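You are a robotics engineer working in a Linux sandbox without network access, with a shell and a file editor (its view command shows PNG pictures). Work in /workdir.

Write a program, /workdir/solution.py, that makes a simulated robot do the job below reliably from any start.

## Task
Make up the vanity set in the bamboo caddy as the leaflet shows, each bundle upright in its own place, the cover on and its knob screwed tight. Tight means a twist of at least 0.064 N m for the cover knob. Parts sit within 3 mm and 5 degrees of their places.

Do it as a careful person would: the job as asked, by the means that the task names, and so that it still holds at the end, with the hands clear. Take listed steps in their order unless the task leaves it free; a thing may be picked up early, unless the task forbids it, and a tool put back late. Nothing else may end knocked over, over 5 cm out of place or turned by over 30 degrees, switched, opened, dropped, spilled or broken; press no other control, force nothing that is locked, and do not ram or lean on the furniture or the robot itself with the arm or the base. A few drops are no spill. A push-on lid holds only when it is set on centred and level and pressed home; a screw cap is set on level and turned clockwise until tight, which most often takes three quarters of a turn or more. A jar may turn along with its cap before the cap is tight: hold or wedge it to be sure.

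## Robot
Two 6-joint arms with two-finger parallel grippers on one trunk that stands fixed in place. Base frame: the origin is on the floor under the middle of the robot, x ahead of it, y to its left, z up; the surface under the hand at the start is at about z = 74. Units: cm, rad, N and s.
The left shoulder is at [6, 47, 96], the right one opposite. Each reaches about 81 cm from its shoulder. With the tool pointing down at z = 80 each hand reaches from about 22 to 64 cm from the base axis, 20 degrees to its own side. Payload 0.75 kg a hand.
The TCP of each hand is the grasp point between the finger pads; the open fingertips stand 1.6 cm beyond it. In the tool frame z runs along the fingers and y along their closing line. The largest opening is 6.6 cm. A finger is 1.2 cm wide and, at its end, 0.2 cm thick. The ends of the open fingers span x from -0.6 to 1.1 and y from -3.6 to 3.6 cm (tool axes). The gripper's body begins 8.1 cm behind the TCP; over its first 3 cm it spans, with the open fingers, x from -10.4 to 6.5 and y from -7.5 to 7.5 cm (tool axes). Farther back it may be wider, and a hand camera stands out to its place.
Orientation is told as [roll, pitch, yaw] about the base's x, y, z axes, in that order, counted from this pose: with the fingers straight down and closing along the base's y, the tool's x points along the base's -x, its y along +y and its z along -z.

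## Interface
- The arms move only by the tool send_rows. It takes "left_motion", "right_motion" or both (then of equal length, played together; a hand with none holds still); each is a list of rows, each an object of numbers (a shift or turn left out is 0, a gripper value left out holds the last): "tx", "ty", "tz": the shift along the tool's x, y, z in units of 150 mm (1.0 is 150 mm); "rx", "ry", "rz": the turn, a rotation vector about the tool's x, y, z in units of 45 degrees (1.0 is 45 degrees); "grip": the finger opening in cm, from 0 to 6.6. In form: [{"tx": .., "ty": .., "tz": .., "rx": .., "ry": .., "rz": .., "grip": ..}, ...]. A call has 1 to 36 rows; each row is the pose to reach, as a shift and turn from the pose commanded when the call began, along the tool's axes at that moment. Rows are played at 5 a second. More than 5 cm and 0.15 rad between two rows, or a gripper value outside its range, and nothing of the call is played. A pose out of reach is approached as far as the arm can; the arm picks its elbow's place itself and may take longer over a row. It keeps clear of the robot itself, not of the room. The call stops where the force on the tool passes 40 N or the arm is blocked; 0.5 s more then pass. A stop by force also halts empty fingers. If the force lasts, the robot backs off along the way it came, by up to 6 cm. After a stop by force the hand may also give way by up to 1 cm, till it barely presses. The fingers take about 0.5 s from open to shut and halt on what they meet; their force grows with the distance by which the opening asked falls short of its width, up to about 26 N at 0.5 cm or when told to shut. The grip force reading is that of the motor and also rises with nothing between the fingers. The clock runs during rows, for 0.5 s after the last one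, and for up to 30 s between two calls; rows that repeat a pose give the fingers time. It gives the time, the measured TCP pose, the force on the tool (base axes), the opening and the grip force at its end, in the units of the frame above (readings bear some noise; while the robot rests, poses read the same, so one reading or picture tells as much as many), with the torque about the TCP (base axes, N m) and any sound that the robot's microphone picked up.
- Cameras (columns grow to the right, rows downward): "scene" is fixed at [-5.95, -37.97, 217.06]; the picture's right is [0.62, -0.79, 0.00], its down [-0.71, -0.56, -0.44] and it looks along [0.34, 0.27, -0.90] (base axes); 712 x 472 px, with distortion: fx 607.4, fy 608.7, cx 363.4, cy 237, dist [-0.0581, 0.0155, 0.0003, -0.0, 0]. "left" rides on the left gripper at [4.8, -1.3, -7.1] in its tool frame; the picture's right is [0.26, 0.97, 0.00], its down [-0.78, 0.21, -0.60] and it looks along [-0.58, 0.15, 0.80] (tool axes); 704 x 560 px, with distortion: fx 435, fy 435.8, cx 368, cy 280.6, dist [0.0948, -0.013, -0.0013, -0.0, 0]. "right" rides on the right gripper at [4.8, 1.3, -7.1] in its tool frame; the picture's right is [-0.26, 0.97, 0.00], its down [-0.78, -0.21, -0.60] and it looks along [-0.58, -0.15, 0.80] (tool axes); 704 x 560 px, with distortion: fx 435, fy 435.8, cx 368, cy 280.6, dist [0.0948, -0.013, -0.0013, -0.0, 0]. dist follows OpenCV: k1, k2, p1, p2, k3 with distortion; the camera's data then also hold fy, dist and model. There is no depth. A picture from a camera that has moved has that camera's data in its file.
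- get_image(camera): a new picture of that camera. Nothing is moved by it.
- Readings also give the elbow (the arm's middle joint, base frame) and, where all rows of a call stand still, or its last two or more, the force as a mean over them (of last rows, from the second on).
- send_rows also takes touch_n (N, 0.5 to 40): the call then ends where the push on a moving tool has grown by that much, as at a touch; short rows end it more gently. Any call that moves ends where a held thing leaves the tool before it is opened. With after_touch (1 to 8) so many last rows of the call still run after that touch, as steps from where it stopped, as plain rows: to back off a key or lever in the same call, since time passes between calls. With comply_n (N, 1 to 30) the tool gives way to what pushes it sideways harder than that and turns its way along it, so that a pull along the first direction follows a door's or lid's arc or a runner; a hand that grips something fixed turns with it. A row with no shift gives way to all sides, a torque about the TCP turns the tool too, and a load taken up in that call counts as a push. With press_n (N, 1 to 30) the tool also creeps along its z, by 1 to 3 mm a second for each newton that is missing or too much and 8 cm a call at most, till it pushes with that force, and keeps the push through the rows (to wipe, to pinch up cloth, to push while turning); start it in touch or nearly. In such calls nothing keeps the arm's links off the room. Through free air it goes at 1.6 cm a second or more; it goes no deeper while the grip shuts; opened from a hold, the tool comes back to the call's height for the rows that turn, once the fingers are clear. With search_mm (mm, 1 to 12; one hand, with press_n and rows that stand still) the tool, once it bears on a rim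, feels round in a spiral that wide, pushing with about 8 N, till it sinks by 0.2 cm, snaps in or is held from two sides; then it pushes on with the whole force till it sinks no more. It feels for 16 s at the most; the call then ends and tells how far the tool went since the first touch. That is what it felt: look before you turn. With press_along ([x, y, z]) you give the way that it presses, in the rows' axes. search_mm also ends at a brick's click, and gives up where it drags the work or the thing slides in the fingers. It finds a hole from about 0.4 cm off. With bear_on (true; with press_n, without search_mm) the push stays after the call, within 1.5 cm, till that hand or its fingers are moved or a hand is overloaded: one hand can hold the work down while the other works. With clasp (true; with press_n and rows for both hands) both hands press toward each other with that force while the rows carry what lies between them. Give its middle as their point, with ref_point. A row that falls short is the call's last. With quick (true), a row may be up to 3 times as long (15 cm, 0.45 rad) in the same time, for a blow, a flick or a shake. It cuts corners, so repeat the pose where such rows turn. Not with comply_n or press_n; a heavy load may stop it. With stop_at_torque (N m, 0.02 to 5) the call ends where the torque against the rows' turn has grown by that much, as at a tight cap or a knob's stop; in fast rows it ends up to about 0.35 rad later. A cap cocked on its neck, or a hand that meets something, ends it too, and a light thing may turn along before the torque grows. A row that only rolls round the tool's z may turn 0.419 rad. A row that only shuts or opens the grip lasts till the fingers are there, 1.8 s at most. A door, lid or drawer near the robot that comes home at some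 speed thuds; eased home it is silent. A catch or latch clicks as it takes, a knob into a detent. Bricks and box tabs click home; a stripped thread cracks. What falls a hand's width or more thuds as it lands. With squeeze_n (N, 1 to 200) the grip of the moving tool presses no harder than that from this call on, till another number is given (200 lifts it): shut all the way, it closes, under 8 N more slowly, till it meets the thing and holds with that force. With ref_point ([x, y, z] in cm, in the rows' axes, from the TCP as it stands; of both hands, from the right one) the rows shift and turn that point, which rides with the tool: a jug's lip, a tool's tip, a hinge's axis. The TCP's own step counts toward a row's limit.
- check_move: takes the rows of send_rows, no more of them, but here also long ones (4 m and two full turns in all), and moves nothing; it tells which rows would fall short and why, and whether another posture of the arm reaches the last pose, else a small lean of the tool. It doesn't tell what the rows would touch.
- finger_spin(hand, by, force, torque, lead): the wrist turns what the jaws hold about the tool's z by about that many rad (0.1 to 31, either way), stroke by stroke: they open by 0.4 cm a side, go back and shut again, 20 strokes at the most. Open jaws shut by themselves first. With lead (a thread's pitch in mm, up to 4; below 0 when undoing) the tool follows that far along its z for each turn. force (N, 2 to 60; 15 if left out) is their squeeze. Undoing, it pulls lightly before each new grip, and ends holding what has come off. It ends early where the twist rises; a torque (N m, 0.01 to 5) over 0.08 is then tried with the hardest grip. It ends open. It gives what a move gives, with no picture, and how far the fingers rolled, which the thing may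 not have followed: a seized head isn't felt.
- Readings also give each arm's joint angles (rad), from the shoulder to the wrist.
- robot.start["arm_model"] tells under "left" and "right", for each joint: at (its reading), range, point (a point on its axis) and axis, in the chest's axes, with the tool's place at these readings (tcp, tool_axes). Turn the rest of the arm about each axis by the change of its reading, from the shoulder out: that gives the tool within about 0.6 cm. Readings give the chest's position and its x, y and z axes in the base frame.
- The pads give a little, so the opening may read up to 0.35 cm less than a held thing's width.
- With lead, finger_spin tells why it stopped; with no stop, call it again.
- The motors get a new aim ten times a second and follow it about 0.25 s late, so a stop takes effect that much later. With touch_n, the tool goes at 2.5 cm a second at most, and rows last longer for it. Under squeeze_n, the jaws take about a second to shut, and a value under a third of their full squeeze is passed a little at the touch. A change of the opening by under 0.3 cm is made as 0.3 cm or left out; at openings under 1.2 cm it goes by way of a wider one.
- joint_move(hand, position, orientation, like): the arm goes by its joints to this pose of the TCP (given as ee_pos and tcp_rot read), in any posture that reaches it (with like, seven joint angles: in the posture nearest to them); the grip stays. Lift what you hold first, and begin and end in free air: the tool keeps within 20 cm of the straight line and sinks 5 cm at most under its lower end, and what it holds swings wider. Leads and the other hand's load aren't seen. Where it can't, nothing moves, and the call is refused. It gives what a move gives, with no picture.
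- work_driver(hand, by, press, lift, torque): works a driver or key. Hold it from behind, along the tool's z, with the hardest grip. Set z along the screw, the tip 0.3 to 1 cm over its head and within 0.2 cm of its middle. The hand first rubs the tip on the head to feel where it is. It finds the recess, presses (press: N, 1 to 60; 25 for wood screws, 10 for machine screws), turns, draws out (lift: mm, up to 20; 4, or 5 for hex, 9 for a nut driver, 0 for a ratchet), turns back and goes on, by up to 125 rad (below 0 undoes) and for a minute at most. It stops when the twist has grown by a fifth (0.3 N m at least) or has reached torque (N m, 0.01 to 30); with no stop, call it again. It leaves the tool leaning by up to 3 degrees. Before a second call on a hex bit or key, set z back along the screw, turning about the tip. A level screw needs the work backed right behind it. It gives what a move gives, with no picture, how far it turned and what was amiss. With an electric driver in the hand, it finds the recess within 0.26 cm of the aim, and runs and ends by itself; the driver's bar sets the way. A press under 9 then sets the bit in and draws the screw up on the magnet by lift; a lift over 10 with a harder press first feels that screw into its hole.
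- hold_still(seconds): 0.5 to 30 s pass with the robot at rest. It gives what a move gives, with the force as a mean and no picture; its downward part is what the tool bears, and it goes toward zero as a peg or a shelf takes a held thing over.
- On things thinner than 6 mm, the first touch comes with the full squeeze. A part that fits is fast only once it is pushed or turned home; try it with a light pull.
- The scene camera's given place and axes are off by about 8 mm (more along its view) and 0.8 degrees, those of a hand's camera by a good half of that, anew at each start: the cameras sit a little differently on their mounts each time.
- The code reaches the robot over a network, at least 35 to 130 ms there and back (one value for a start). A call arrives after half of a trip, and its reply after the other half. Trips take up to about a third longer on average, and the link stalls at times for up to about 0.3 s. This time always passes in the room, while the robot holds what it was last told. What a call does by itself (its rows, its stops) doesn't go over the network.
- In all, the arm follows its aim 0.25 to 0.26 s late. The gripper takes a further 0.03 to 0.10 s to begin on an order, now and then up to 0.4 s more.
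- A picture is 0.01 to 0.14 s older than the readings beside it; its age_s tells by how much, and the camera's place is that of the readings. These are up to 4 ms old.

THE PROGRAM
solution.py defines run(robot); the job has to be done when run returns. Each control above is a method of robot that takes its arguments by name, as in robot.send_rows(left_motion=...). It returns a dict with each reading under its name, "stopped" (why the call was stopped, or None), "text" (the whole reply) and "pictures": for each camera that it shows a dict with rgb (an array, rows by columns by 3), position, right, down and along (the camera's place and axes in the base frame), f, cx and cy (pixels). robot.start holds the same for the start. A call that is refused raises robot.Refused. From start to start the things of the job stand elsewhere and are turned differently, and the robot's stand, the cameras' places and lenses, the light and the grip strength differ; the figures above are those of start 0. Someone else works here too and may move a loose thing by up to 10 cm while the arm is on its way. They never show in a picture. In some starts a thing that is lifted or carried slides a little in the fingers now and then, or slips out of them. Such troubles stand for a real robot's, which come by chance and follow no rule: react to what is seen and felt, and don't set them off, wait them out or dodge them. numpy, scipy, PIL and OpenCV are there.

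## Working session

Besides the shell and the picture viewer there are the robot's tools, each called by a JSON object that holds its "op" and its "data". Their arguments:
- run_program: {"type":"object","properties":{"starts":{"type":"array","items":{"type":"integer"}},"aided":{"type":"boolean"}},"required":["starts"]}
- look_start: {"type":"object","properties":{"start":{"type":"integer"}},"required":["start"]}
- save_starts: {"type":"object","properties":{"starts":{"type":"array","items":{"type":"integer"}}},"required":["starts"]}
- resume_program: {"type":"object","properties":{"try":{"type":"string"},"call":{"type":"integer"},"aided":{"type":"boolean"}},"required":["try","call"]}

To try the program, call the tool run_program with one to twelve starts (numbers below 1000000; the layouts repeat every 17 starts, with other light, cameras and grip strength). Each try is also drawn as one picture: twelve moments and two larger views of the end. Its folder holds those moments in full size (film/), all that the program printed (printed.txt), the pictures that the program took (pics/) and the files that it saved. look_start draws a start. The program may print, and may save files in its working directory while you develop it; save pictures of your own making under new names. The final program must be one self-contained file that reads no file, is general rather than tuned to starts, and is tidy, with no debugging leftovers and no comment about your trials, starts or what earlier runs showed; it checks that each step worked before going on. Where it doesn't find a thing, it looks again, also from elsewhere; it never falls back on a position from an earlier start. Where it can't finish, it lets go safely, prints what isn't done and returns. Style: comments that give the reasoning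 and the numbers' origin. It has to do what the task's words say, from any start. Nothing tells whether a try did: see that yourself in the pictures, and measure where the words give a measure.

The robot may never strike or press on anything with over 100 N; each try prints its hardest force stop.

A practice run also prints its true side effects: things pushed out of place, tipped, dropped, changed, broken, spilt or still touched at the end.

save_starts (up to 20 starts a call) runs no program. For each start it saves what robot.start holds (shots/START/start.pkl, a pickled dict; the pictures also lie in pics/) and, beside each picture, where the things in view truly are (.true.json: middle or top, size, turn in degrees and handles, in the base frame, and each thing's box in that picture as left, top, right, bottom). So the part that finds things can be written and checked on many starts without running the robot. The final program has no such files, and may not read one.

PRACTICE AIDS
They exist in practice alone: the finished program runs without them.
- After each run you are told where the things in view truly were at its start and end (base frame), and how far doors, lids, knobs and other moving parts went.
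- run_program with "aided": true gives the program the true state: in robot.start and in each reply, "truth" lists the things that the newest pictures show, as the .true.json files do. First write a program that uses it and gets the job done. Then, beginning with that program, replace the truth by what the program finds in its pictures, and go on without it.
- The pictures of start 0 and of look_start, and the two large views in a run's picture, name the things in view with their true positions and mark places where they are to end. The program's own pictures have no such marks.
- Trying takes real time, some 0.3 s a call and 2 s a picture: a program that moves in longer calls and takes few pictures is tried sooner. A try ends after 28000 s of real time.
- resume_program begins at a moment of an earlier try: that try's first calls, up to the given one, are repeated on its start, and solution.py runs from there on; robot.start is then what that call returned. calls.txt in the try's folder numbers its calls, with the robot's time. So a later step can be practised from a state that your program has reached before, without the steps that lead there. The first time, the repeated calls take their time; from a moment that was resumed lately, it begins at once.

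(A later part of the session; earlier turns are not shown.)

```bash
cd /workdir && cat src/10_geometry.py src/20_shapes.py src/25_things.py
```

```text
from collections import namedtuple
from contextlib import suppress
from copy import copy
from functools import lru_cache
from itertools import product

import cv2
import numpy as np
from scipy.spatial import ConvexHull
from scipy.spatial.transform import Rotation


class Trouble(Exception):
    """A step did not go as planned; the job goes on from what is then seen."""


class Jam(Trouble):
    """A held part did not go in; it is lifted and tried again."""


# ---------------------------------------------------------------------------
# Poses. A pose is a 4x4 matrix; a twist is (shift in cm, rotation vector).
# ---------------------------------------------------------------------------

X, Y, Z = range(3)
UP = np.array([0.0, 0.0, 1.0])


def unit(v):
    v = np.asarray(v, float)
    return v / np.maximum(np.linalg.norm(v, axis=-1, keepdims=True), 1e-12)


def length(v):
    return np.linalg.norm(v, axis=-1)


def turn(vector):
    vector = np.array(vector, float)
    return cv2.Rodrigues(vector)[0] if vector.ndim == 1 else Rotation.from_rotvec(vector).as_matrix()


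def turn_of(matrix):
    return Rotation.from_matrix(matrix).as_rotvec()


def swing(start, end):
    """The smallest rotation that takes one direction to another."""
    start, end = unit(start), unit(end)
    return turn(unit(np.cross(start, end)) * np.arccos(np.clip(start @ end, -1, 1)))


def pose(position=(0, 0, 0), axes=np.eye(3)):
    position, axes = np.asarray(position, float), np.asarray(axes, float)
    result = np.zeros(np.broadcast_shapes(position.shape[:-1], axes.shape[:-2]) + (4, 4))
    result[..., :3, :3], result[..., :3, 3], result[..., 3, 3] = axes, position, 1
    return result


def hinge(axis, angle, position=(0, 0, 0)):
    """The pose at a position that is turned about x, y or z; many angles give many poses."""
    angle = np.asarray(angle, float)
    a, b = (axis + 1) % 3, (axis + 2) % 3
    axes = np.zeros(angle.shape + (3, 3))
    axes[..., axis, axis] = 1
    axes[..., a, a] = axes[..., b, b] = np.cos(angle)
    axes[..., b, a], axes[..., a, b] = np.sin(angle), -np.sin(angle)
    return pose(position, axes)


def inverse(a):
    back = np.swapaxes(a[..., :3, :3], -1, -2)
    return pose(-(back @ a[..., :3, 3:])[..., 0], back)


def carry(a, points):
    """Points given in the frame a, in the frame around it; many poses give many sets."""
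    shift = a[:3, 3] if a.ndim == 2 else a[..., None, :3, 3]
    return np.asarray(points) @ np.swapaxes(a[..., :3, :3], -1, -2) + shift


def nudge(a, twist):
    """The pose a, shifted and turned along its own axes."""
    return a @ pose(twist[..., :3], turn(twist[..., 3:]))


def twist_between(a, b):
    """The twist for which nudge(a, twist) is b."""
    step = inverse(a) @ b
    return np.concatenate([step[..., :3, 3], turn_of(step[..., :3, :3])], -1)


def adjoint(a):
    """The matrix that takes a twist along the axes of a to the frame around it."""
    axes = a[..., :3, :3]
    result = np.zeros(a.shape[:-2] + (6, 6))
    result[..., :3, :3] = result[..., 3:, 3:] = axes
    result[..., :3, 3:] = np.cross(a[..., :3, 3:], axes, axis=-2)
    return result


def shifted(a, shift):
    """The pose a, shifted along the axes around it."""
    return pose(a[..., :3, 3] + shift, a[..., :3, :3])


def raised(a, height):
    return shifted(a, height * UP)


def between(a, b, shares):
    """Poses on the straight way from a to b."""
    return nudge(a, np.outer(shares, twist_between(a, b)))


def spread_of(*deviations):
    """A covariance from standard deviations."""
    return np.diag(np.hstack(deviations) ** 2)


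# ---------------------------------------------------------------------------
# Shapes: unions of convex solids, which a ray caster can trace.
# ---------------------------------------------------------------------------

# Colours of upward faces in a hand camera's picture. Only their ratios are
# used, so exposure and colour cast drop out.
COLOURS = {
    "table": (143, 145, 142), "mat": (74, 80, 85), "beech": (150, 128, 95),
    "bamboo": (140, 108, 62), "label": (55, 110, 88), "block": (105, 80, 57),
    "walnut": (77, 56, 44), "pink": (185, 98, 128), "pink tips": (135, 95, 108),
    "pink sticks": (115, 63, 78), "black": (42, 42, 43), "sticks": (103, 87, 70),
    "white": (228, 226, 232), "blue": (58, 98, 172), "steel": (185, 185, 185),
    "robot": (34, 32, 31), "paper": (200, 198, 192), "clear": (135, 145, 147),
}
MATERIAL = {name: number for number, name in enumerate(COLOURS)}
PALETTE = np.array(list(COLOURS.values()), float)


class Solid:
    """The convex hull of some points."""

    def __init__(self, points, material, traced=True):
        self.points = np.array(points, float)
        self.material = MATERIAL[material]
        hull = ConvexHull(self.points)
        _, first, face = np.unique(hull.equations.round(5), axis=0,
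                                   return_index=True, return_inverse=True)
        self.normals = hull.equations[first, :3].astype(np.float32)
        self.offsets = -hull.equations[first, 3].astype(np.float32)
        self.middle = (self.points.min(0) + self.points.max(0)) / 2
        self.radius = np.linalg.norm(self.points - self.middle, axis=1).max()
        self.edges = []
        for i, others in enumerate(hull.neighbors if traced else ()):
            for k, j in enumerate(others):
                if i < j and face[i] != face[j]:
                    a, b = np.delete(hull.simplices[i], k)
                    self.edges.append((a, b, hull.equations[i, :3], hull.equations[j, :3]))


def box(xs, ys, zs, material, traced=True):
    return Solid([(x, y, z) for x in xs for y in ys for z in zs], material, traced)


def lathe(profile, material, sides=24):
    """A convex turned solid from (radius, height) pairs."""
    angles = np.arange(sides) * 2 * np.pi / sides
    return Solid([(r * np.cos(a), r * np.sin(a), z) for r, z in profile for a in angles], material)


class Shape:
    """Solids in one frame, with points strewn along their edges. Unless creased, only its outline shows."""

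    def __init__(self, solids, spacing=0.2, creased=True, roughness=0.0):
        self.solids, self.creased, self.roughness = solids, creased, roughness
        self.corners = np.vstack([s.points for s in solids])
        rows, base = [], 0
        for solid in solids:
            for a, b, n1, n2 in solid.edges:
                span = length(solid.points[a] - solid.points[b])
                # Long edges get their points more thinly, or they would outvote the rest.
                count = max(1, int(round(min(span, 3 * np.sqrt(span)) / spacing)))
                rows += [(base + a, base + b, (i + 0.5) / count, *n1, *n2, solid.material)
                         for i in range(count)]
            base += len(solid.points)
        rows = np.array(rows).reshape(-1, 10)
        rows = rows[np.random.default_rng(0).permutation(len(rows))]
        self.ends, self.share = rows[:, :2].astype(int), rows[:, 2:3]
        start, end = self.corners[self.ends[:, 0]], self.corners[self.ends[:, 1]]
        self.points = start + (end - start) * self.share
        self.tangents = unit(end - start)
        self.faces = rows[:, 3:9].reshape(-1, 2, 3)
        self.sharp = self.faces.prod(1).sum(1) < 0.9  # the others only stand for a round face
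        self.materials = rows[:, 9].astype(int)


def trace(things, eye, rays):
    """Follow unit rays from the eye through [(shape, pose)].

    Gives, for each ray, the distance, material and normal of the first opaque
    face, the number and summed light of the clear walls before it, and the index of the thing hit.
    """
    count = len(rays)
    depth = np.full(count, 1e4)
    material = np.full(count, MATERIAL["table"])
    normal = np.tile(UP, (count, 1))
    owner = np.full(count, -1)
    clear = []
    for index, (shape, place) in enumerate(things):
        origin = (eye - place[:3, 3]) @ place[:3, :3]
        local = (rays @ place[:3, :3]).astype(np.float32)
        for solid in shape.solids:
            offset = solid.middle - origin
            near = np.flatnonzero(local @ offset > np.sqrt(max(offset @ offset - solid.radius ** 2, 0))
                                  if offset @ offset > solid.radius ** 2 else np.ones(count))
            if not len(near):
                continue
            slope = local[near] @ solid.normals.T
            slope[np.abs(slope) < 1e-7] = 1e-7
            cut = (solid.offsets - solid.normals @ origin.astype(np.float32)) / slope
            entries = np.where(slope < 0, cut, -1e9)
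            enter = entries.max(1)
            hit = (enter < np.where(slope > 0, cut, 1e9).min(1)) & (enter > 0)
            if solid.material == MATERIAL["clear"]:
                rise = solid.normals[entries[hit].argmax(1)] @ place[2, :3]
                clear.append((near[hit], enter[hit], 0.74 + 0.26 * rise))
                continue
            hit &= enter < depth[near]
            which = near[hit]
            depth[which], material[which], owner[which] = enter[hit], solid.material, index
            normal[which] = solid.normals[entries[hit].argmax(1)] @ place[:3, :3].T
    layers = np.zeros((count, 2))
    for which, enter, light in clear:
        layers[which] += np.c_[np.ones(len(which)), light] * (enter < depth[which])[:, None]
    return depth, material, normal, layers, owner


def shade(material, normal, layers):
    """The colour that a traced ray should show: light comes from above."""
    light = np.where(material == MATERIAL["robot"], 1.0, 0.62 + 0.38 * normal[:, 2])
    colour = PALETTE[material] * light[:, None]
    walls, glow = layers[:, :1], layers[:, 1:]
    through = 0.73 ** walls
    return colour * through + PALETTE[MATERIAL["clear"]] * glow / np.maximum(walls, 1) * (1 - through)


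# ---------------------------------------------------------------------------
# The kit and the hand. Sizes are measured in the hand cameras' pictures.
#
# All places are given in the caddy's frame: the origin is on the mat under the
# caddy's middle, x runs along the caddy to the robot's right, y away from it.
# ---------------------------------------------------------------------------

TABLE_TOP = -0.9
MAT_HEIGHT = 74 - TABLE_TOP  # in the base frame
LEAFLET_HALF, LEAFLET_LEAN = np.array([21.0, 14.85, 0.1]), np.radians(60)  # an A3 card on a stand
BOARD_MIDDLE, BOARD_HALF = np.array([0.0, 1.0]), np.array([28.0, 15.0])
CADDY_FLOOR, CADDY_SHOULDER, CADDY_RIM = 0.6, 3.15, 3.98
SLOTS = (-2.5, 2.5)
THREAD, PITCH = 0.6, 0.1  # how far the knob sinks as it is screwed on, in all and in one turn
HOLDERS = ((15.0, 5.0), (21.0, 5.0))
HOLDER_FLOOR, HOLDER_RIM = 0.3, 1.49
HOLDER_PLACES = [pose((x, y, HOLDER_FLOOR + 3.3)) for x, y in HOLDERS]
SIDES = (-1, 1)


def caddy_solids():
    """The caddy with its label, the lip for the cover and the ribs beside the slots."""
    solids = [box((-7.4, 7.4), (-2.2, 2.2), (0, CADDY_FLOOR), "bamboo"),
              box((-2.5, 2.5), (-2.92, -2.9), (1.24, 2.66), "label")]
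    lip = [(7.4, 2.2, CADDY_SHOULDER), (7.75, 2.54, CADDY_SHOULDER), (7.75, 2.54, 3.76),
           (7.58, 2.38, CADDY_RIM), (7.4, 2.2, CADDY_RIM)]
    flare = [(0.24, 3.6), (0.55, 3.6), (0.41, CADDY_RIM), (0.57, CADDY_RIM)]
    for a in SIDES:
        solids += [box((-8.1, 8.1), (a * 2.2, a * 2.9), (0, CADDY_SHOULDER), "bamboo"),
                   box((a * 7.4, a * 8.1), (-2.2, 2.2), (0, CADDY_SHOULDER), "bamboo"),
                   Solid([(b * x, a * y, z) for b in SIDES for x, y, z in lip], "bamboo"),
                   Solid([(a * x, b * y, z) for b in SIDES for x, y, z in lip], "bamboo")]
        rib = (a * 1.8, a * 2.2)
        for b, x in product(SIDES, SLOTS):
            solids += [box((x + b * 0.24, x + b * 0.55), rib, (CADDY_FLOOR, 3.6), "bamboo"),
                       Solid([(x + b * u, y, z) for y in rib for u, z in flare], "bamboo")]
    return solids


def board_solids():
    """The board with its mat, the two holders and the blocks around the caddy's corners."""
    solids = [box((-28, 28), (-14, 16), (TABLE_TOP, -0.19), "beech"),
              box((-27.6, 27.6), (-13.6, 15.6), (-0.2, 0), "mat")]
    for a, (x, y) in product(SIDES, HOLDERS):
        solids += [box((x + a * 0.4, x + a * 1.1), (y - 2.8, y + 2.8), (0, HOLDER_RIM), "block"),
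                   box((x - 0.4, x + 0.4), (y + a * 2.37, y + a * 2.8), (0, HOLDER_RIM), "block")]
    for a, b in product(SIDES, SIDES):
        solids += [box((a * 8.18, a * 8.76), (b * 1.58, b * 3.56), (0, 0.93), "block"),
                   box((a * 6.77, a * 8.18), (b * 2.98, b * 3.56), (0, 0.93), "block")]
    return solids


CADDY, BOARD = Shape(caddy_solids()), Shape(board_solids() + caddy_solids())
TABLE = Shape([box((-150, 150), (-150, 150), (-5, TABLE_TOP), "table", traced=False)])
LIMB = Shape([box((-4, 4), (-4, 4), (-4, 34), "robot", traced=False)])
LEAFLET = Shape([box(*np.outer(LEAFLET_HALF, SIDES), "paper")], 0.15)


def swab_shape(band, sticks, tips):
    solids = [lathe([(1.79, -1.34), (1.79, 1.34)], band)]
    for a in SIDES:
        solids += [lathe([(1.77, a * 1.34), (1.77, a * 2.5)], sticks),
                   lathe([(1.79, a * 2.5), (1.79, a * 3.4), (1.65, a * 3.68)], tips)]
    return Shape(solids, roughness=0.09)


def pad_shape():
    return Shape([lathe([(1.87, -1.23), (1.87, 1.23)], "blue")]
                 + [lathe([(1.86, a * 1.23), (1.86, a * 3.42)], "white") for a in SIDES])


def knob_shape(z=0.0):
    return Shape([lathe([(0.9, z - 1.3), (0.9, z - 0.76)], "walnut", 16),
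                  lathe([(0.6, z - 0.76), (0.6, z - 0.5)], "walnut", 16),
                  lathe([(0.6, z - 0.5), (1.38, z - 0.16), (1.38, z + 0.94), (1.09, z + 1.27)], "walnut")], 0.12)


STUD_WIDTH = 0.58
STUD = lathe([(STUD_WIDTH / 2, 2.9), (STUD_WIDTH / 2, 3.9)], "steel", 12)
STUD.edges = []  # it mirrors light and dark, so it is sought as a patch


def cover_shape():
    """Thin sheets just inside the rounded edges. The lower rim drowns in its own shadow."""
    sheets = [box((-8.05, 8.05), (-2.85, 2.85), (2.85, 2.87), "clear")]
    for a in SIDES:
        sheets += [box((-8.05, 8.05), (a * 2.84, a * 2.85), (-2.7, 2.85), "clear"),
                   box((a * 8.04, a * 8.05), (-2.84, 2.84), (-2.7, 2.85), "clear")]
    # Each edge is traced once: the top's outline, and the corners of the long walls.
    sheets[0].edges = [e for e in sheets[0].edges if sheets[0].points[list(e[:2]), 2].min() > 2.86]
    for wall in sheets[1::2]:
        wall.edges = [e for e in wall.edges if np.ptp(wall.points[list(e[:2]), 2]) and abs(wall.points[e[0], 1]) > 2.845]
    for wall in sheets[2::2]:
        wall.edges = []
    return Shape(sheets + [STUD])


def finger_corners(side, gap, back, grown=0.0):
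    """A finger's cross-sections at its tip and back (cm) behind it; it tapers evenly."""
    tip = np.array([(0.875, 0), (-0.175, 0), (0.875, 0.03), (-0.175, 0.03)])
    taper = np.array([(0.1, 0.094), (-0.346, 0.094), (0.182, 0.486), (-0.34, 0.486)])
    outward = grown * np.array([(1, -1), (-1, -1), (1, 1), (-1, 1)])
    return np.array([(x, side * (gap / 2 + y), 1.6 - depth + grown)
                     for depth in (0, back) for x, y in tip + depth * taper + outward])


def finger_shape(gap):
    """The last 3.6 cm of the fingers, whose outlines tell where the camera sits."""
    fingers = [Solid(finger_corners(side, gap, 3.6), "robot") for side in SIDES]
    for finger in fingers:
        finger.edges = [edge for edge in finger.edges if min(edge[:2]) < 4]  # they go on at the back
    return Shape(fingers, 0.1)


@lru_cache(maxsize=8)
def hand_shape(gap):
    """The hand as something that hides things, a little larger than it is."""
    solids = [box((-3.5, 3.2), (-7, 7), (-13, -8.1), "robot", traced=False),
              box((-10.4, -3), (-2.5, 2.5), (-14, -8.1), "robot", traced=False),
              box((-3.2, 3.2), (-3.2, 3.2), (-23, -13), "robot", traced=False)]
    for side in SIDES:
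        solids += [Solid(finger_corners(side, gap, 7.2, 0.06), "robot", traced=False),
                   box((-2.9, 1.9), (side * (gap / 2 + 0.5), side * (gap / 2 + 4.4)), (-8.1, -4.5),
                       "robot", traced=False)]
    return Shape(solids)
```

```bash
cd /workdir && cat src/30_vision.py src/35_search.py
```

```text
# ---------------------------------------------------------------------------
# Fitting a shape's edges to a picture.
# ---------------------------------------------------------------------------

def sample(image, where):
    """Bilinear lookup at an array of (column, row) places."""
    flat = np.ascontiguousarray(where, np.float32).reshape(-1, 2)
    padded = np.zeros((-(-len(flat) // 1024) * 1024, 2), np.float32)  # remap limits a side's length
    padded[:len(flat)] = flat
    values = cv2.remap(image, padded.reshape(-1, 1024, 2), None, cv2.INTER_LINEAR,
                       borderMode=cv2.BORDER_REPLICATE)
    return values.reshape(len(padded), -1)[:len(flat)].reshape(*where.shape[:-1], -1)


class Picture:
    """A camera's picture with its lens."""

    def __init__(self, data):
        self.rgb = data["rgb"]
        self.size = np.array(self.rgb.shape[1::-1])
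        self.focal = np.array([data["f"], data.get("fy", data["f"])])
        self.centre = np.array([data["cx"], data["cy"]])
        self.dist = np.array(data.get("dist", np.zeros(5)), float)
        axes = Rotation.from_matrix(np.array([data["right"], data["down"], data["along"]]).T)
        self.told_pose = pose(data["position"], axes.as_matrix())
        # Added before colours are divided, so that grain in dark places stays small.
        self.floor = 0.08 * float(np.median(self.rgb)) + 3
        self.smooth = cv2.GaussianBlur(np.float32(self.rgb), (0, 0), 0.7)

    def project(self, points):
        """Pixels of points given in the camera's frame."""
        xy = points[..., :2] / np.maximum(points[..., 2:], 0.1)
        x, y = xy[..., 0], xy[..., 1]
        k1, k2, p1, p2, k3 = self.dist
        r2 = np.minimum(x * x + y * y, 2.0)
        gain = 1 + r2 * (k1 + r2 * (k2 + r2 * k3))
        bent = np.stack([x * gain + 2 * p1 * x * y + p2 * (r2 + 2 * x * x),
                         y * gain + 2 * p2 * x * y + p1 * (r2 + 2 * y * y)], -1)
        return bent * self.focal + self.centre

    def rays(self, pixels):
        """Unit rays, in the camera's frame, through pixels."""
        pixels = np.asarray(pixels, float)
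        points = np.concatenate([(pixels - self.centre) / self.focal, np.ones_like(pixels[..., :1])], -1)
        for _ in range(5):
            points[..., :2] += (pixels - self.project(points)) / self.focal
        return unit(points)

    def inside(self, pixels, margin=4):
        return ((pixels > margin) & (pixels < self.size - 1 - margin)).all(-1)

    @lru_cache(maxsize=4)
    def reduced(self, times):
        """The picture with pixels that are so many times as wide."""
        if times <= 1:
            return self
        small = copy(self)
        small.size, small.focal, small.centre = self.size // times, self.focal / times, (self.centre + 0.5) / times - 0.5
        width, height = small.size * times
        small.rgb = cv2.resize(np.float32(self.rgb[:height, :width]), small.size, interpolation=cv2.INTER_AREA)
        small.smooth = cv2.GaussianBlur(small.rgb, (0, 0), 0.7)
        return small

    @lru_cache(maxsize=12)
    def steps(self, blur):
        """Gradients of log colour at this blur, scaled to the height of a step, for every blur-th pixel."""
        log = np.log(cv2.GaussianBlur(np.float32(self.rgb), (0, 0), blur) + self.floor)
        gain = np.hypot(blur, 1.0) * np.sqrt(2 * np.pi) / 8
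        return [cv2.Sobel(log, cv2.CV_32F, *order, scale=gain)[::blur, ::blur].copy() for order in ((1, 0), (0, 1))]


class Edges:
    """The edge points of one thing that a camera should see, and the colour step across each."""

    def __init__(self, picture, camera, shape, place, others, blur=1.0, most=600):
        seen = inverse(camera) @ place
        eye = inverse(seen)[:3, 3]
        fronts = (np.einsum("nij,nj->ni", shape.faces, eye - shape.points) > 0).sum(1)
        facing = (fronts == 1) | ((fronts == 2) & shape.sharp)
        points = carry(seen, shape.points)
        index = np.flatnonzero((facing | (shape.materials == MATERIAL["clear"])) & (points[:, 2] > 2)
                               & picture.inside(picture.project(points)))[:5 * most]
        points = points[index]
        distance = np.linalg.norm(points, axis=1)
        ray = unit(points)
        across = np.cross(ray, shape.tangents[index] @ seen[:3, :3].T)
        end_on = np.linalg.norm(across, axis=1) < 0.15
        across = unit(across) * (0.7 + 0.7 * blur) / picture.focal[0]
        rays = unit(np.vstack([ray, ray - across, ray + across])) @ camera[:3, :3].T
        depth, material, normal, layers, owner = trace([(shape, place)] + others, camera[:3, 3], rays)
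        colour = np.log(shade(material, normal, layers) + 8).reshape(3, -1, 3)
        depth, owner, material = depth.reshape(3, -1), owner.reshape(3, -1), material.reshape(3, -1)
        hidden = (depth[0] < distance - 0.12) | ((owner > 0) & (depth < distance)).any(0)
        step = colour[2] - colour[1]
        # Behind an edge of the same material it is shadowed, by about a third.
        alike = material[1] == material[2]
        hits = (rays * depth.reshape(-1, 1)).reshape(3, -1, 3)
        apart = np.abs(((hits[2] - hits[1]) * normal.reshape(3, -1, 3)[1:]).sum(-1)).max(0) > 0.2
        shadowed = alike & apart & (owner[1:] == 0).any(0) & (material[1] != MATERIAL["robot"])
        step -= (0.35 * shadowed * np.clip(depth[2] - depth[1], -1, 1))[:, None]
        # Shadows make brightness less telling than hue (Fisher's weighting).
        grey = step.mean(1, keepdims=True)
        weighted = (step - grey) + grey * np.where(alike, 1.0, 0.15)[:, None]
        self.filter = unit(weighted)
        self.height = (self.filter * step).sum(1)
        keep = np.flatnonzero(~hidden & ~end_on & (self.height > 0.04) & (shape.creased | ~alike | apart))
        # Points that crowd together in the picture say the same, so one of them is enough.
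        cells = np.c_[picture.project(points[keep]) / 3, unit(across[keep]) * np.sign(grey[keep])].round()
        keep = keep[np.sort(np.unique(cells, axis=0, return_index=True)[1])][:most]
        self.index, self.filter, self.height = index[keep], self.filter[keep], self.height[keep]
        self.points = shape.points[self.index]
        self.pixels = picture.project(points[keep])
        along = picture.project(points[keep] + 0.01 * shape.tangents[self.index] @ seen[:3, :3].T) - self.pixels
        normals = unit(along[:, ::-1] * [1, -1])
        outward = picture.project(ray[keep] + across[keep]) - self.pixels
        self.normals = normals * np.sign((normals * outward).sum(1))[:, None]

    def __len__(self):
        return len(self.index)

    def scores(self, picture, seen, blur):
        """How well the edges lie on the picture's steps, for each of many poses as seen from the camera."""
        pixels = picture.project(carry(seen, self.points).astype(np.float32))
        gx, gy = ((sample(g, pixels / blur) * self.filter.astype(np.float32)).sum(-1) for g in picture.steps(blur))
        nx, ny = self.normals.T
        response = np.maximum(gx * nx + gy * ny - 0.7 * np.abs(gx * ny - gy * nx), 0)
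        response /= response + 0.4 * self.height
        return np.where(picture.inside(pixels, 0), response, 0.15).mean(1)

    def locate(self, picture, reach):
        """Each edge's offset along its normal, in pixels, and how clear it is (0 to 1)."""
        offsets = np.arange(-reach - 1, reach + 1.01, 0.5)
        lines = self.pixels[:, None] + self.normals[:, None] * offsets[:, None]
        aside = 1.5 * self.normals[:, None, ::-1] * [1, -1]
        profile = sum(sample(picture.smooth, lines + k * aside) for k in (-1, 0, 1)) / 3
        profile /= profile.mean(1, keepdims=True) + picture.floor
        profile = np.einsum("nkc,nc->nk", profile, self.filter)
        slope = 3.0 * (profile[:, 2:] - profile[:, :-2]) / self.height[:, None]
        before, here, after = slope[:, :-2], slope[:, 1:-1], slope[:, 2:]
        clearness = np.where((here >= before) & (here > after), np.maximum(here, 0), 0)
        clearness /= clearness + 0.4
        offsets = offsets[2:-2]
        best = (clearness * np.exp(-0.5 * (offsets / reach) ** 2)).argmax(1)
        pick = np.arange(len(best)), best
        bend = np.minimum(before[pick] - 2 * here[pick] + after[pick], -1e-9)
        fine = np.clip(0.5 * (before[pick] - after[pick]) / bend, -1, 1)
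        return offsets[best] + 0.5 * fine, clearness[pick]

    def jacobian(self, picture, seen):
        """Pixels along each normal for a unit of each part of the thing's twist."""
        now = picture.project(carry(seen, self.points))
        moved = [picture.project(carry(nudge(seen, twist), self.points)) for twist in 1e-4 * np.eye(6)]
        return np.einsum("knc,nc->nk", np.array(moved) - now, self.normals) / 1e-4


class Fit:
    """Where a thing lies in one picture.

    spread is the covariance of the twist by which it may be off the expected
    place. The result is that twist, the information that the edges gave about
    it, and the share of the edges that were found (support). Without rng there
    is no search, and the thing is only sought within a few pixels.
    """

    def __init__(self, picture, camera, shape, place, others, spread, rng):
        self.twist, self.information, self.pull = np.zeros(6), np.zeros((6, 6)), np.zeros(6)
        self.support, self.count, self.merit = 0.0, 0, 0.0
        self.camera, self.shape, self.place, self.others = camera, shape, place, others
        self.seen = inverse(camera) @ place
        # A rough outline is sought in a picture so coarse that it looks smooth.
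        self.picture = picture.reduced(round(shape.roughness * picture.focal[0] / length(self.seen[:3, 3])))
        self.spread = spread + 1e-9 * np.eye(6)
        self.stiffness = np.linalg.inv(self.spread)
        if rng is None or self.search(rng):
            self.polish()

    def edges(self, blur, most):
        return Edges(self.picture, self.camera, self.shape, nudge(self.place, self.twist), self.others, blur, most)

    def blur_for(self, edges, spread):
        jacobian = edges.jacobian(self.picture, nudge(self.seen, self.twist))
        return np.sqrt(np.einsum("ni,ij,nj->n", jacobian, spread, jacobian).mean())

    def search(self, rng):
        """Draw twists, keep the best and draw again around them, ever sharper."""
        edges = self.edges(1.0, 150)
        if len(edges) < 8:
            return False
        spread, elite, blur = self.spread * 1.5, self.twist[None], None
        width = self.blur_for(edges, spread)
        for stage in range(12):
            if width < 1.0:
                break
            level = next((b for b in (8, 4, 2) if width > 2.0 * b), 1)
            if level != blur or stage == 1:
                blur, edges = level, self.edges(min(level, 3), 150)
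                if len(edges) < 8:
                    return False
            count = int(np.clip(150 * width, 300, 3000)) if stage == 0 else 500
            twists = np.vstack([elite, elite[rng.integers(len(elite), size=count)]
                                + rng.multivariate_normal(np.zeros(6), spread, count, method="eigh")])
            score = edges.scores(self.picture, nudge(self.seen, twists), blur)
            score -= 0.003 * np.einsum("ni,ij,nj->n", twists, self.stiffness, twists)
            elite = twists[np.argsort(-score)[:12]]
            self.twist = elite[0]
            # The next draws stay wide in the directions that the picture says little about.
            jacobian = edges.jacobian(self.picture, nudge(self.seen, self.twist))
            width *= 0.55 if stage else 0.35
            spread = np.linalg.inv(2 * self.stiffness + 5 * jacobian.T @ jacobian / len(edges) / width ** 2)
        return True

    def polish(self):
        """Least squares on the edges' offsets, with outliers weighted down."""
        for reach, scale in ((4, 2.0), (3, 1.0), (2, 0.7)):
            edges = self.edges(1.0, 500)
            if len(edges) < 8:
                return
            offset, clearness = edges.locate(self.picture, reach)
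            jacobian = edges.jacobian(self.picture, nudge(self.seen, self.twist))
            # Neighbours share their errors: 60 points at most count as independent, at 0.5 px each.
            worth = min(1.0, 60 / len(edges)) / 0.5 ** 2
            change = np.zeros(6)
            for _ in range(5):
                miss = offset - jacobian @ change
                weight = worth * clearness ** 2 / (1 + (miss / scale) ** 2) ** 2
                information = jacobian.T @ (weight[:, None] * jacobian)
                pull = jacobian.T @ (weight * offset)
                change = np.linalg.solve(information + self.stiffness, pull - self.stiffness @ self.twist)
            self.information, self.pull = information, pull + information @ self.twist
            self.twist = self.twist + change
        good = (np.abs(offset - jacobian @ change) < 1.2) & (clearness > 0.4)
        self.support, self.count, self.merit = good.mean(), len(edges), (clearness * good - 0.15).sum()

    def sight(self):
        """The thing's pose from the camera, with the information and pull about a twist from there."""
        return nudge(self.seen, self.twist), self.information, self.pull - self.information @ self.twist


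class StudFit:
    """Where the cover's stud shows: a patch of its outline that differs from all around it."""

    GRAIN = 0.04  # cm a pixel in the patch

    def __init__(self, picture, camera, place, others, spread):
        self.information, self.pull, self.support = np.zeros((6, 6)), np.zeros(6), 0.0
        middle = carry(place, STUD.middle)
        distance, ray = length(middle - camera[:3, 3]), unit(middle - camera[:3, 3])
        hidden = trace(others, camera[:3, 3], unit(carry(place, STUD.points) - camera[:3, 3]))[0].min() < distance
        if hidden or ray @ camera[:3, 2] < 0.5 or not picture.inside(picture.project(ray @ camera[:3, :3]), 20):
            return
        across = (camera[:3, :3] @ swing(UP, ray @ camera[:3, :3]))[:, :2].T
        slopes = across @ place[:3, :3] @ adjoint(pose(-STUD.middle))[:3]
        doubt = slopes @ spread @ slopes.T + 0.05 ** 2 * np.eye(2)
        reach = int((min(3.5 * np.sqrt(doubt.diagonal().max()), 4) + 1.5) / self.GRAIN)
        grid = np.stack(np.meshgrid(*[np.arange(-reach, reach + 1) * self.GRAIN] * 2), -1)
        patch = sample(picture.smooth, picture.project(carry(inverse(camera), middle + grid @ across)))
        patch = np.clip(60 * np.log(patch + picture.floor) - 90, 0, 255).astype(np.uint8)
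        odd = cv2.absdiff(patch, cv2.medianBlur(patch, 45)).mean(-1, dtype=np.float32) / 60
        odd = np.minimum(cv2.morphologyEx(odd, cv2.MORPH_CLOSE, np.ones((3, 3))) / 0.12, 1)
        outline = cv2.convexHull(np.float32((carry(place, STUD.points) - middle) @ across.T / self.GRAIN + 25))
        inner = cv2.fillConvexPoly(np.zeros((51, 51), np.float32), np.int32(16 * outline), 1, shift=4)
        ring = cv2.dilate(inner, cv2.getStructuringElement(cv2.MORPH_ELLIPSE, (15, 15))) - inner
        score = cv2.filter2D(odd, -1, inner / inner.sum() - ring / ring.sum())
        best = (score - 0.012 * np.einsum("ijk,kl,ijl->ij", grid, np.linalg.inv(doubt), grid)).argmax()
        self.support, offset = score.flat[best], grid.reshape(-1, 2)[best]
        self.information, self.pull = slopes.T @ slopes / 0.06 ** 2, slopes.T @ offset / 0.06 ** 2


# ---------------------------------------------------------------------------
# Searching pictures for what may be anywhere.
# ---------------------------------------------------------------------------

def climb(score, low, high, count, rng, later=400):
    """The best of many random rows of numbers, bettered by drawing again around the leaders."""
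    low, high = np.array(low, float), np.array(high, float)
    tries, width = rng.uniform(low, high, (count, len(low))), (high - low) / count ** (1 / np.count_nonzero(high - low))
    for _ in range(7):
        scores = np.concatenate([score(part) for part in np.array_split(tries, len(tries) // 2000 + 1)])
        elite = tries[np.argsort(-scores)[:later // 12]]
        tries = np.vstack([elite, rng.choice(elite, later) + width * rng.normal(size=(later, len(low)))])
        width = width * 0.6
    return elite[0], scores.max()


def level_poses(rows, height):
    """Poses from rows of (x, y, yaw)."""
    return hinge(Z, rows[..., 2], np.stack([rows[..., 0], rows[..., 1], height + 0 * rows[..., 0]], -1))


def resting_spread(place, slide, spin=0.03, rise=0.04, tilt=0.008):
    """The doubt about a thing that rests on something: it can slide and spin, but hardly rise or tilt."""
    axes = adjoint(pose(axes=place[:3, :3].T))
    return axes @ spread_of(slide, slide, rise, tilt, tilt, spin) @ axes.T


def outline(half_x, half_y, count=12):
    """Points around a rectangle in the xy plane."""
    marks = np.linspace(-0.9, 0.9, count)
    ring = [point for side in SIDES for mark in marks for point in ((mark, side, 0), (side, mark, 0))]
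    return np.array(ring) * (half_x, half_y, 0)


def rim_contrast(picture, image, seen, half, band):
    """By how much an image is higher just inside a rectangle than just outside, all along it."""
    inner, outer = (picture.project(carry(seen, outline(half[0] + a * band, half[1] + a * band))) for a in SIDES)
    return (sample(image, inner) - sample(image, outer))[..., 0] * picture.inside(outer, 0)


def find_board(picture, rng):
    """The caddy's frame in the base frame. The mat is half as bright as the table around it."""
    dark = -np.log(cv2.GaussianBlur(picture.smooth.mean(-1), (0, 0), 2) + picture.floor)

    def score(rows):
        seen = inverse(picture.told_pose) @ level_poses(rows, MAT_HEIGHT) @ pose((*BOARD_MIDDLE, 0))
        return sum(np.clip(rim_contrast(picture, dark, seen, BOARD_HALF, band), -0.2, 0.4).mean(-1) for band in (0.7, 2.5))

    row, contrast = climb(score, (25, -30, -2.2), (70, 30, -0.9), 12000, rng)
    if contrast < 0.3:
        raise Trouble("the board is not found")
    return level_poses(row, MAT_HEIGHT)


def find_leaflet(view, rng):
    """The pose of the leaflet's sheet, which is brighter than the room and full of print; or None."""
    picture, camera = view.picture, view.camera
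    light = np.log(picture.smooth.mean(-1) + picture.floor)
    paper = cv2.morphologyEx(light, cv2.MORPH_CLOSE, np.ones((5, 5)))
    lines = np.clip((paper - light - 0.05) / 0.15, 0, 1)
    reach = int(3.0 * picture.focal[0] / length(camera[:3, 3])) | 1
    busy = np.minimum(cv2.blur(lines, (reach, reach)) / 0.08, 1)
    face = np.array([(x, y, 0) for x in np.linspace(-0.9, 0.9, 10) for y in np.linspace(-0.9, 0.9, 7)]) * LEAFLET_HALF

    def sheets(rows):
        return level_poses(rows, 0) @ hinge(X, LEAFLET_LEAN) @ pose((0, LEAFLET_HALF[1], 0))

    def score(rows):
        seen = inverse(camera) @ sheets(rows)
        pixels = picture.project(carry(seen, face))
        return (((sample(busy, pixels)[..., 0] - 0.3) * picture.inside(pixels, 0)).mean(-1)
                + rim_contrast(picture, busy, seen, LEAFLET_HALF, 2.0).mean(-1)
                + 3 * np.clip(rim_contrast(picture, paper, seen, LEAFLET_HALF, 0.5), -0.1, 0.15).mean(-1))

    place = sheets(climb(score, (-30, 17, -0.7), (30, 45, 0.7), 6000, rng)[0])
    for scale in (1, 0.4):
        fit = Fit(picture, camera, LEAFLET, place, [], scale ** 2 * resting_spread(place, 2, 0.12, 0.3, 0.01), rng)
        place = nudge(place, fit.twist)
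    return place if fit.support > 0.6 else None


def level_at(points):
    """The height of the caddy's floor, the mat or the table under points."""
    inside = (np.abs(points[..., :2]) < (7.4, 2.2)).all(-1)
    return np.where((np.abs(points[..., :2] - BOARD_MIDDLE) < BOARD_HALF).all(-1), CADDY_FLOOR * inside, TABLE_TOP)


class Cues:
    """A small copy of a view: where it shows a thing's colours instead of the known scenery's."""

    def __init__(self, view, scenery, shape):
        picture = view.picture
        self.view, self.step = view, 3 if view.arm else 2
        pixels = np.stack(np.meshgrid(*(np.arange(0, size, self.step) for size in picture.size)), -1)
        colour = np.log(sample(cv2.blur(picture.smooth, (self.step, self.step)), pixels) + 3)
        rays = picture.rays(pixels).reshape(-1, 3) @ view.camera[:3, :3].T
        depth, material, normal, layers, _ = trace(scenery + view.hands, view.camera[:3, 3], rays)
        expected = np.log(shade(material, normal, layers) + 3).reshape(colour.shape)
        material = material.reshape(colour.shape[:2])
        self.depth = np.float32(np.where(material == MATERIAL["robot"], 0, depth.reshape(material.shape)))
        # The mat sets the white balance. The table's and the paper's own tints are taken as they show.
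        hits = (view.camera[:3, 3] + rays * depth[:, None]).reshape(colour.shape)
        near = (np.abs(hits[..., 0]) < 42) & (np.abs(hits[..., 1] - 15) < 29)
        grounds = [material == MATERIAL[name] for name in ("mat", "table", "paper")]
        for number, ground in enumerate(g for g in grounds if (g & near).sum() > 150):
            cast = np.median((colour - expected)[ground & near], 0)
            if number:
                expected[ground] += cast
            else:
                colour = colour - cast
        rest = colour - expected
        kinds = {solid.material for solid in shape.solids}
        if MATERIAL["clear"] in kinds:
            # Clear plastic lightens the mat by about a quarter, and tints light things green by 6 %.
            lighter, greener = rest.mean(-1) / 0.25, (rest[..., 1] - rest[..., 0]) / 0.06
            pale = (material == MATERIAL["table"]) | (material == MATERIAL["paper"])
            cue = np.where(pale, greener, lighter * (material == MATERIAL["mat"])) * (hue_gap(rest) < 0.12)
            self.depth[~pale & (material != MATERIAL["mat"])] = 0
        else:
            fore = np.min([oddness(colour - np.log(PALETTE[kind] + 3), 0.09, 0.6, 0.35) for kind in kinds], 0)
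            cue = (np.minimum(oddness(rest, 0.05, 0.25, 0.2), 3) - fore) / 1.5
        self.cue = np.float32(np.clip(cue, 0, 1))

    def at(self, points):
        """The cue at points in space, and whether each is in sight."""
        local = carry(np.float32(inverse(self.view.camera)), points)
        pixels = self.view.picture.project(local)
        cue, depth = sample(np.dstack([self.cue, self.depth]), pixels / self.step).T
        seen = self.view.picture.inside(pixels, 0) & (local[:, 2] > 5) & (length(local) < depth)
        return cue * seen, seen


def hue_gap(difference):
    return length(difference - difference.mean(-1, keepdims=True))


def oddness(difference, hue, darker, lighter):
    """How far a difference of log colours lies beyond what tint, shade and light explain."""
    light = difference.mean(-1)
    return np.hypot(hue_gap(difference) / hue, np.maximum(np.maximum(-darker - light, light - lighter), 0) / 0.1)


class Hull:
    """For each cell of the space over the table, the share of views that show a thing's colours there."""

    CELL = 0.6

    def __init__(self, thing, cues, low, high):
        self.low = np.array(low, float)
        grid = np.stack(np.meshgrid(*(np.arange(a, b, self.CELL, dtype=np.float32) for a, b in zip(low, high)),
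                                    indexing="ij"), -1)
        votes, voters = np.sum([c.at(grid.reshape(-1, 3)) for c in cues], 0)
        self.share = np.pad((votes / (voters + 0.7)).reshape(grid.shape[:3]), 1, "edge")
        self.share[:, :, [0, -1]] = 0
        skin = thing.skin()
        skin = skin[np.random.default_rng(0).permutation(len(skin))[:48]]
        self.inner, self.outer = skin * (1 - 0.45 / np.maximum(thing.half, 0.6)), skin * (1 + 0.9 / thing.half)

    def score(self, places):
        """How much more the thing's colours show just inside it than just outside."""
        shares = []
        for points in (self.inner, self.outer):
            index = np.rint((carry(places, points) - self.low) / self.CELL + 1).astype(int)
            shares.append(self.share[tuple(np.moveaxis(np.clip(index, 0, np.array(self.share.shape) - 1), -1, 0))].mean(-1))
        return shares[0] - shares[1]
```

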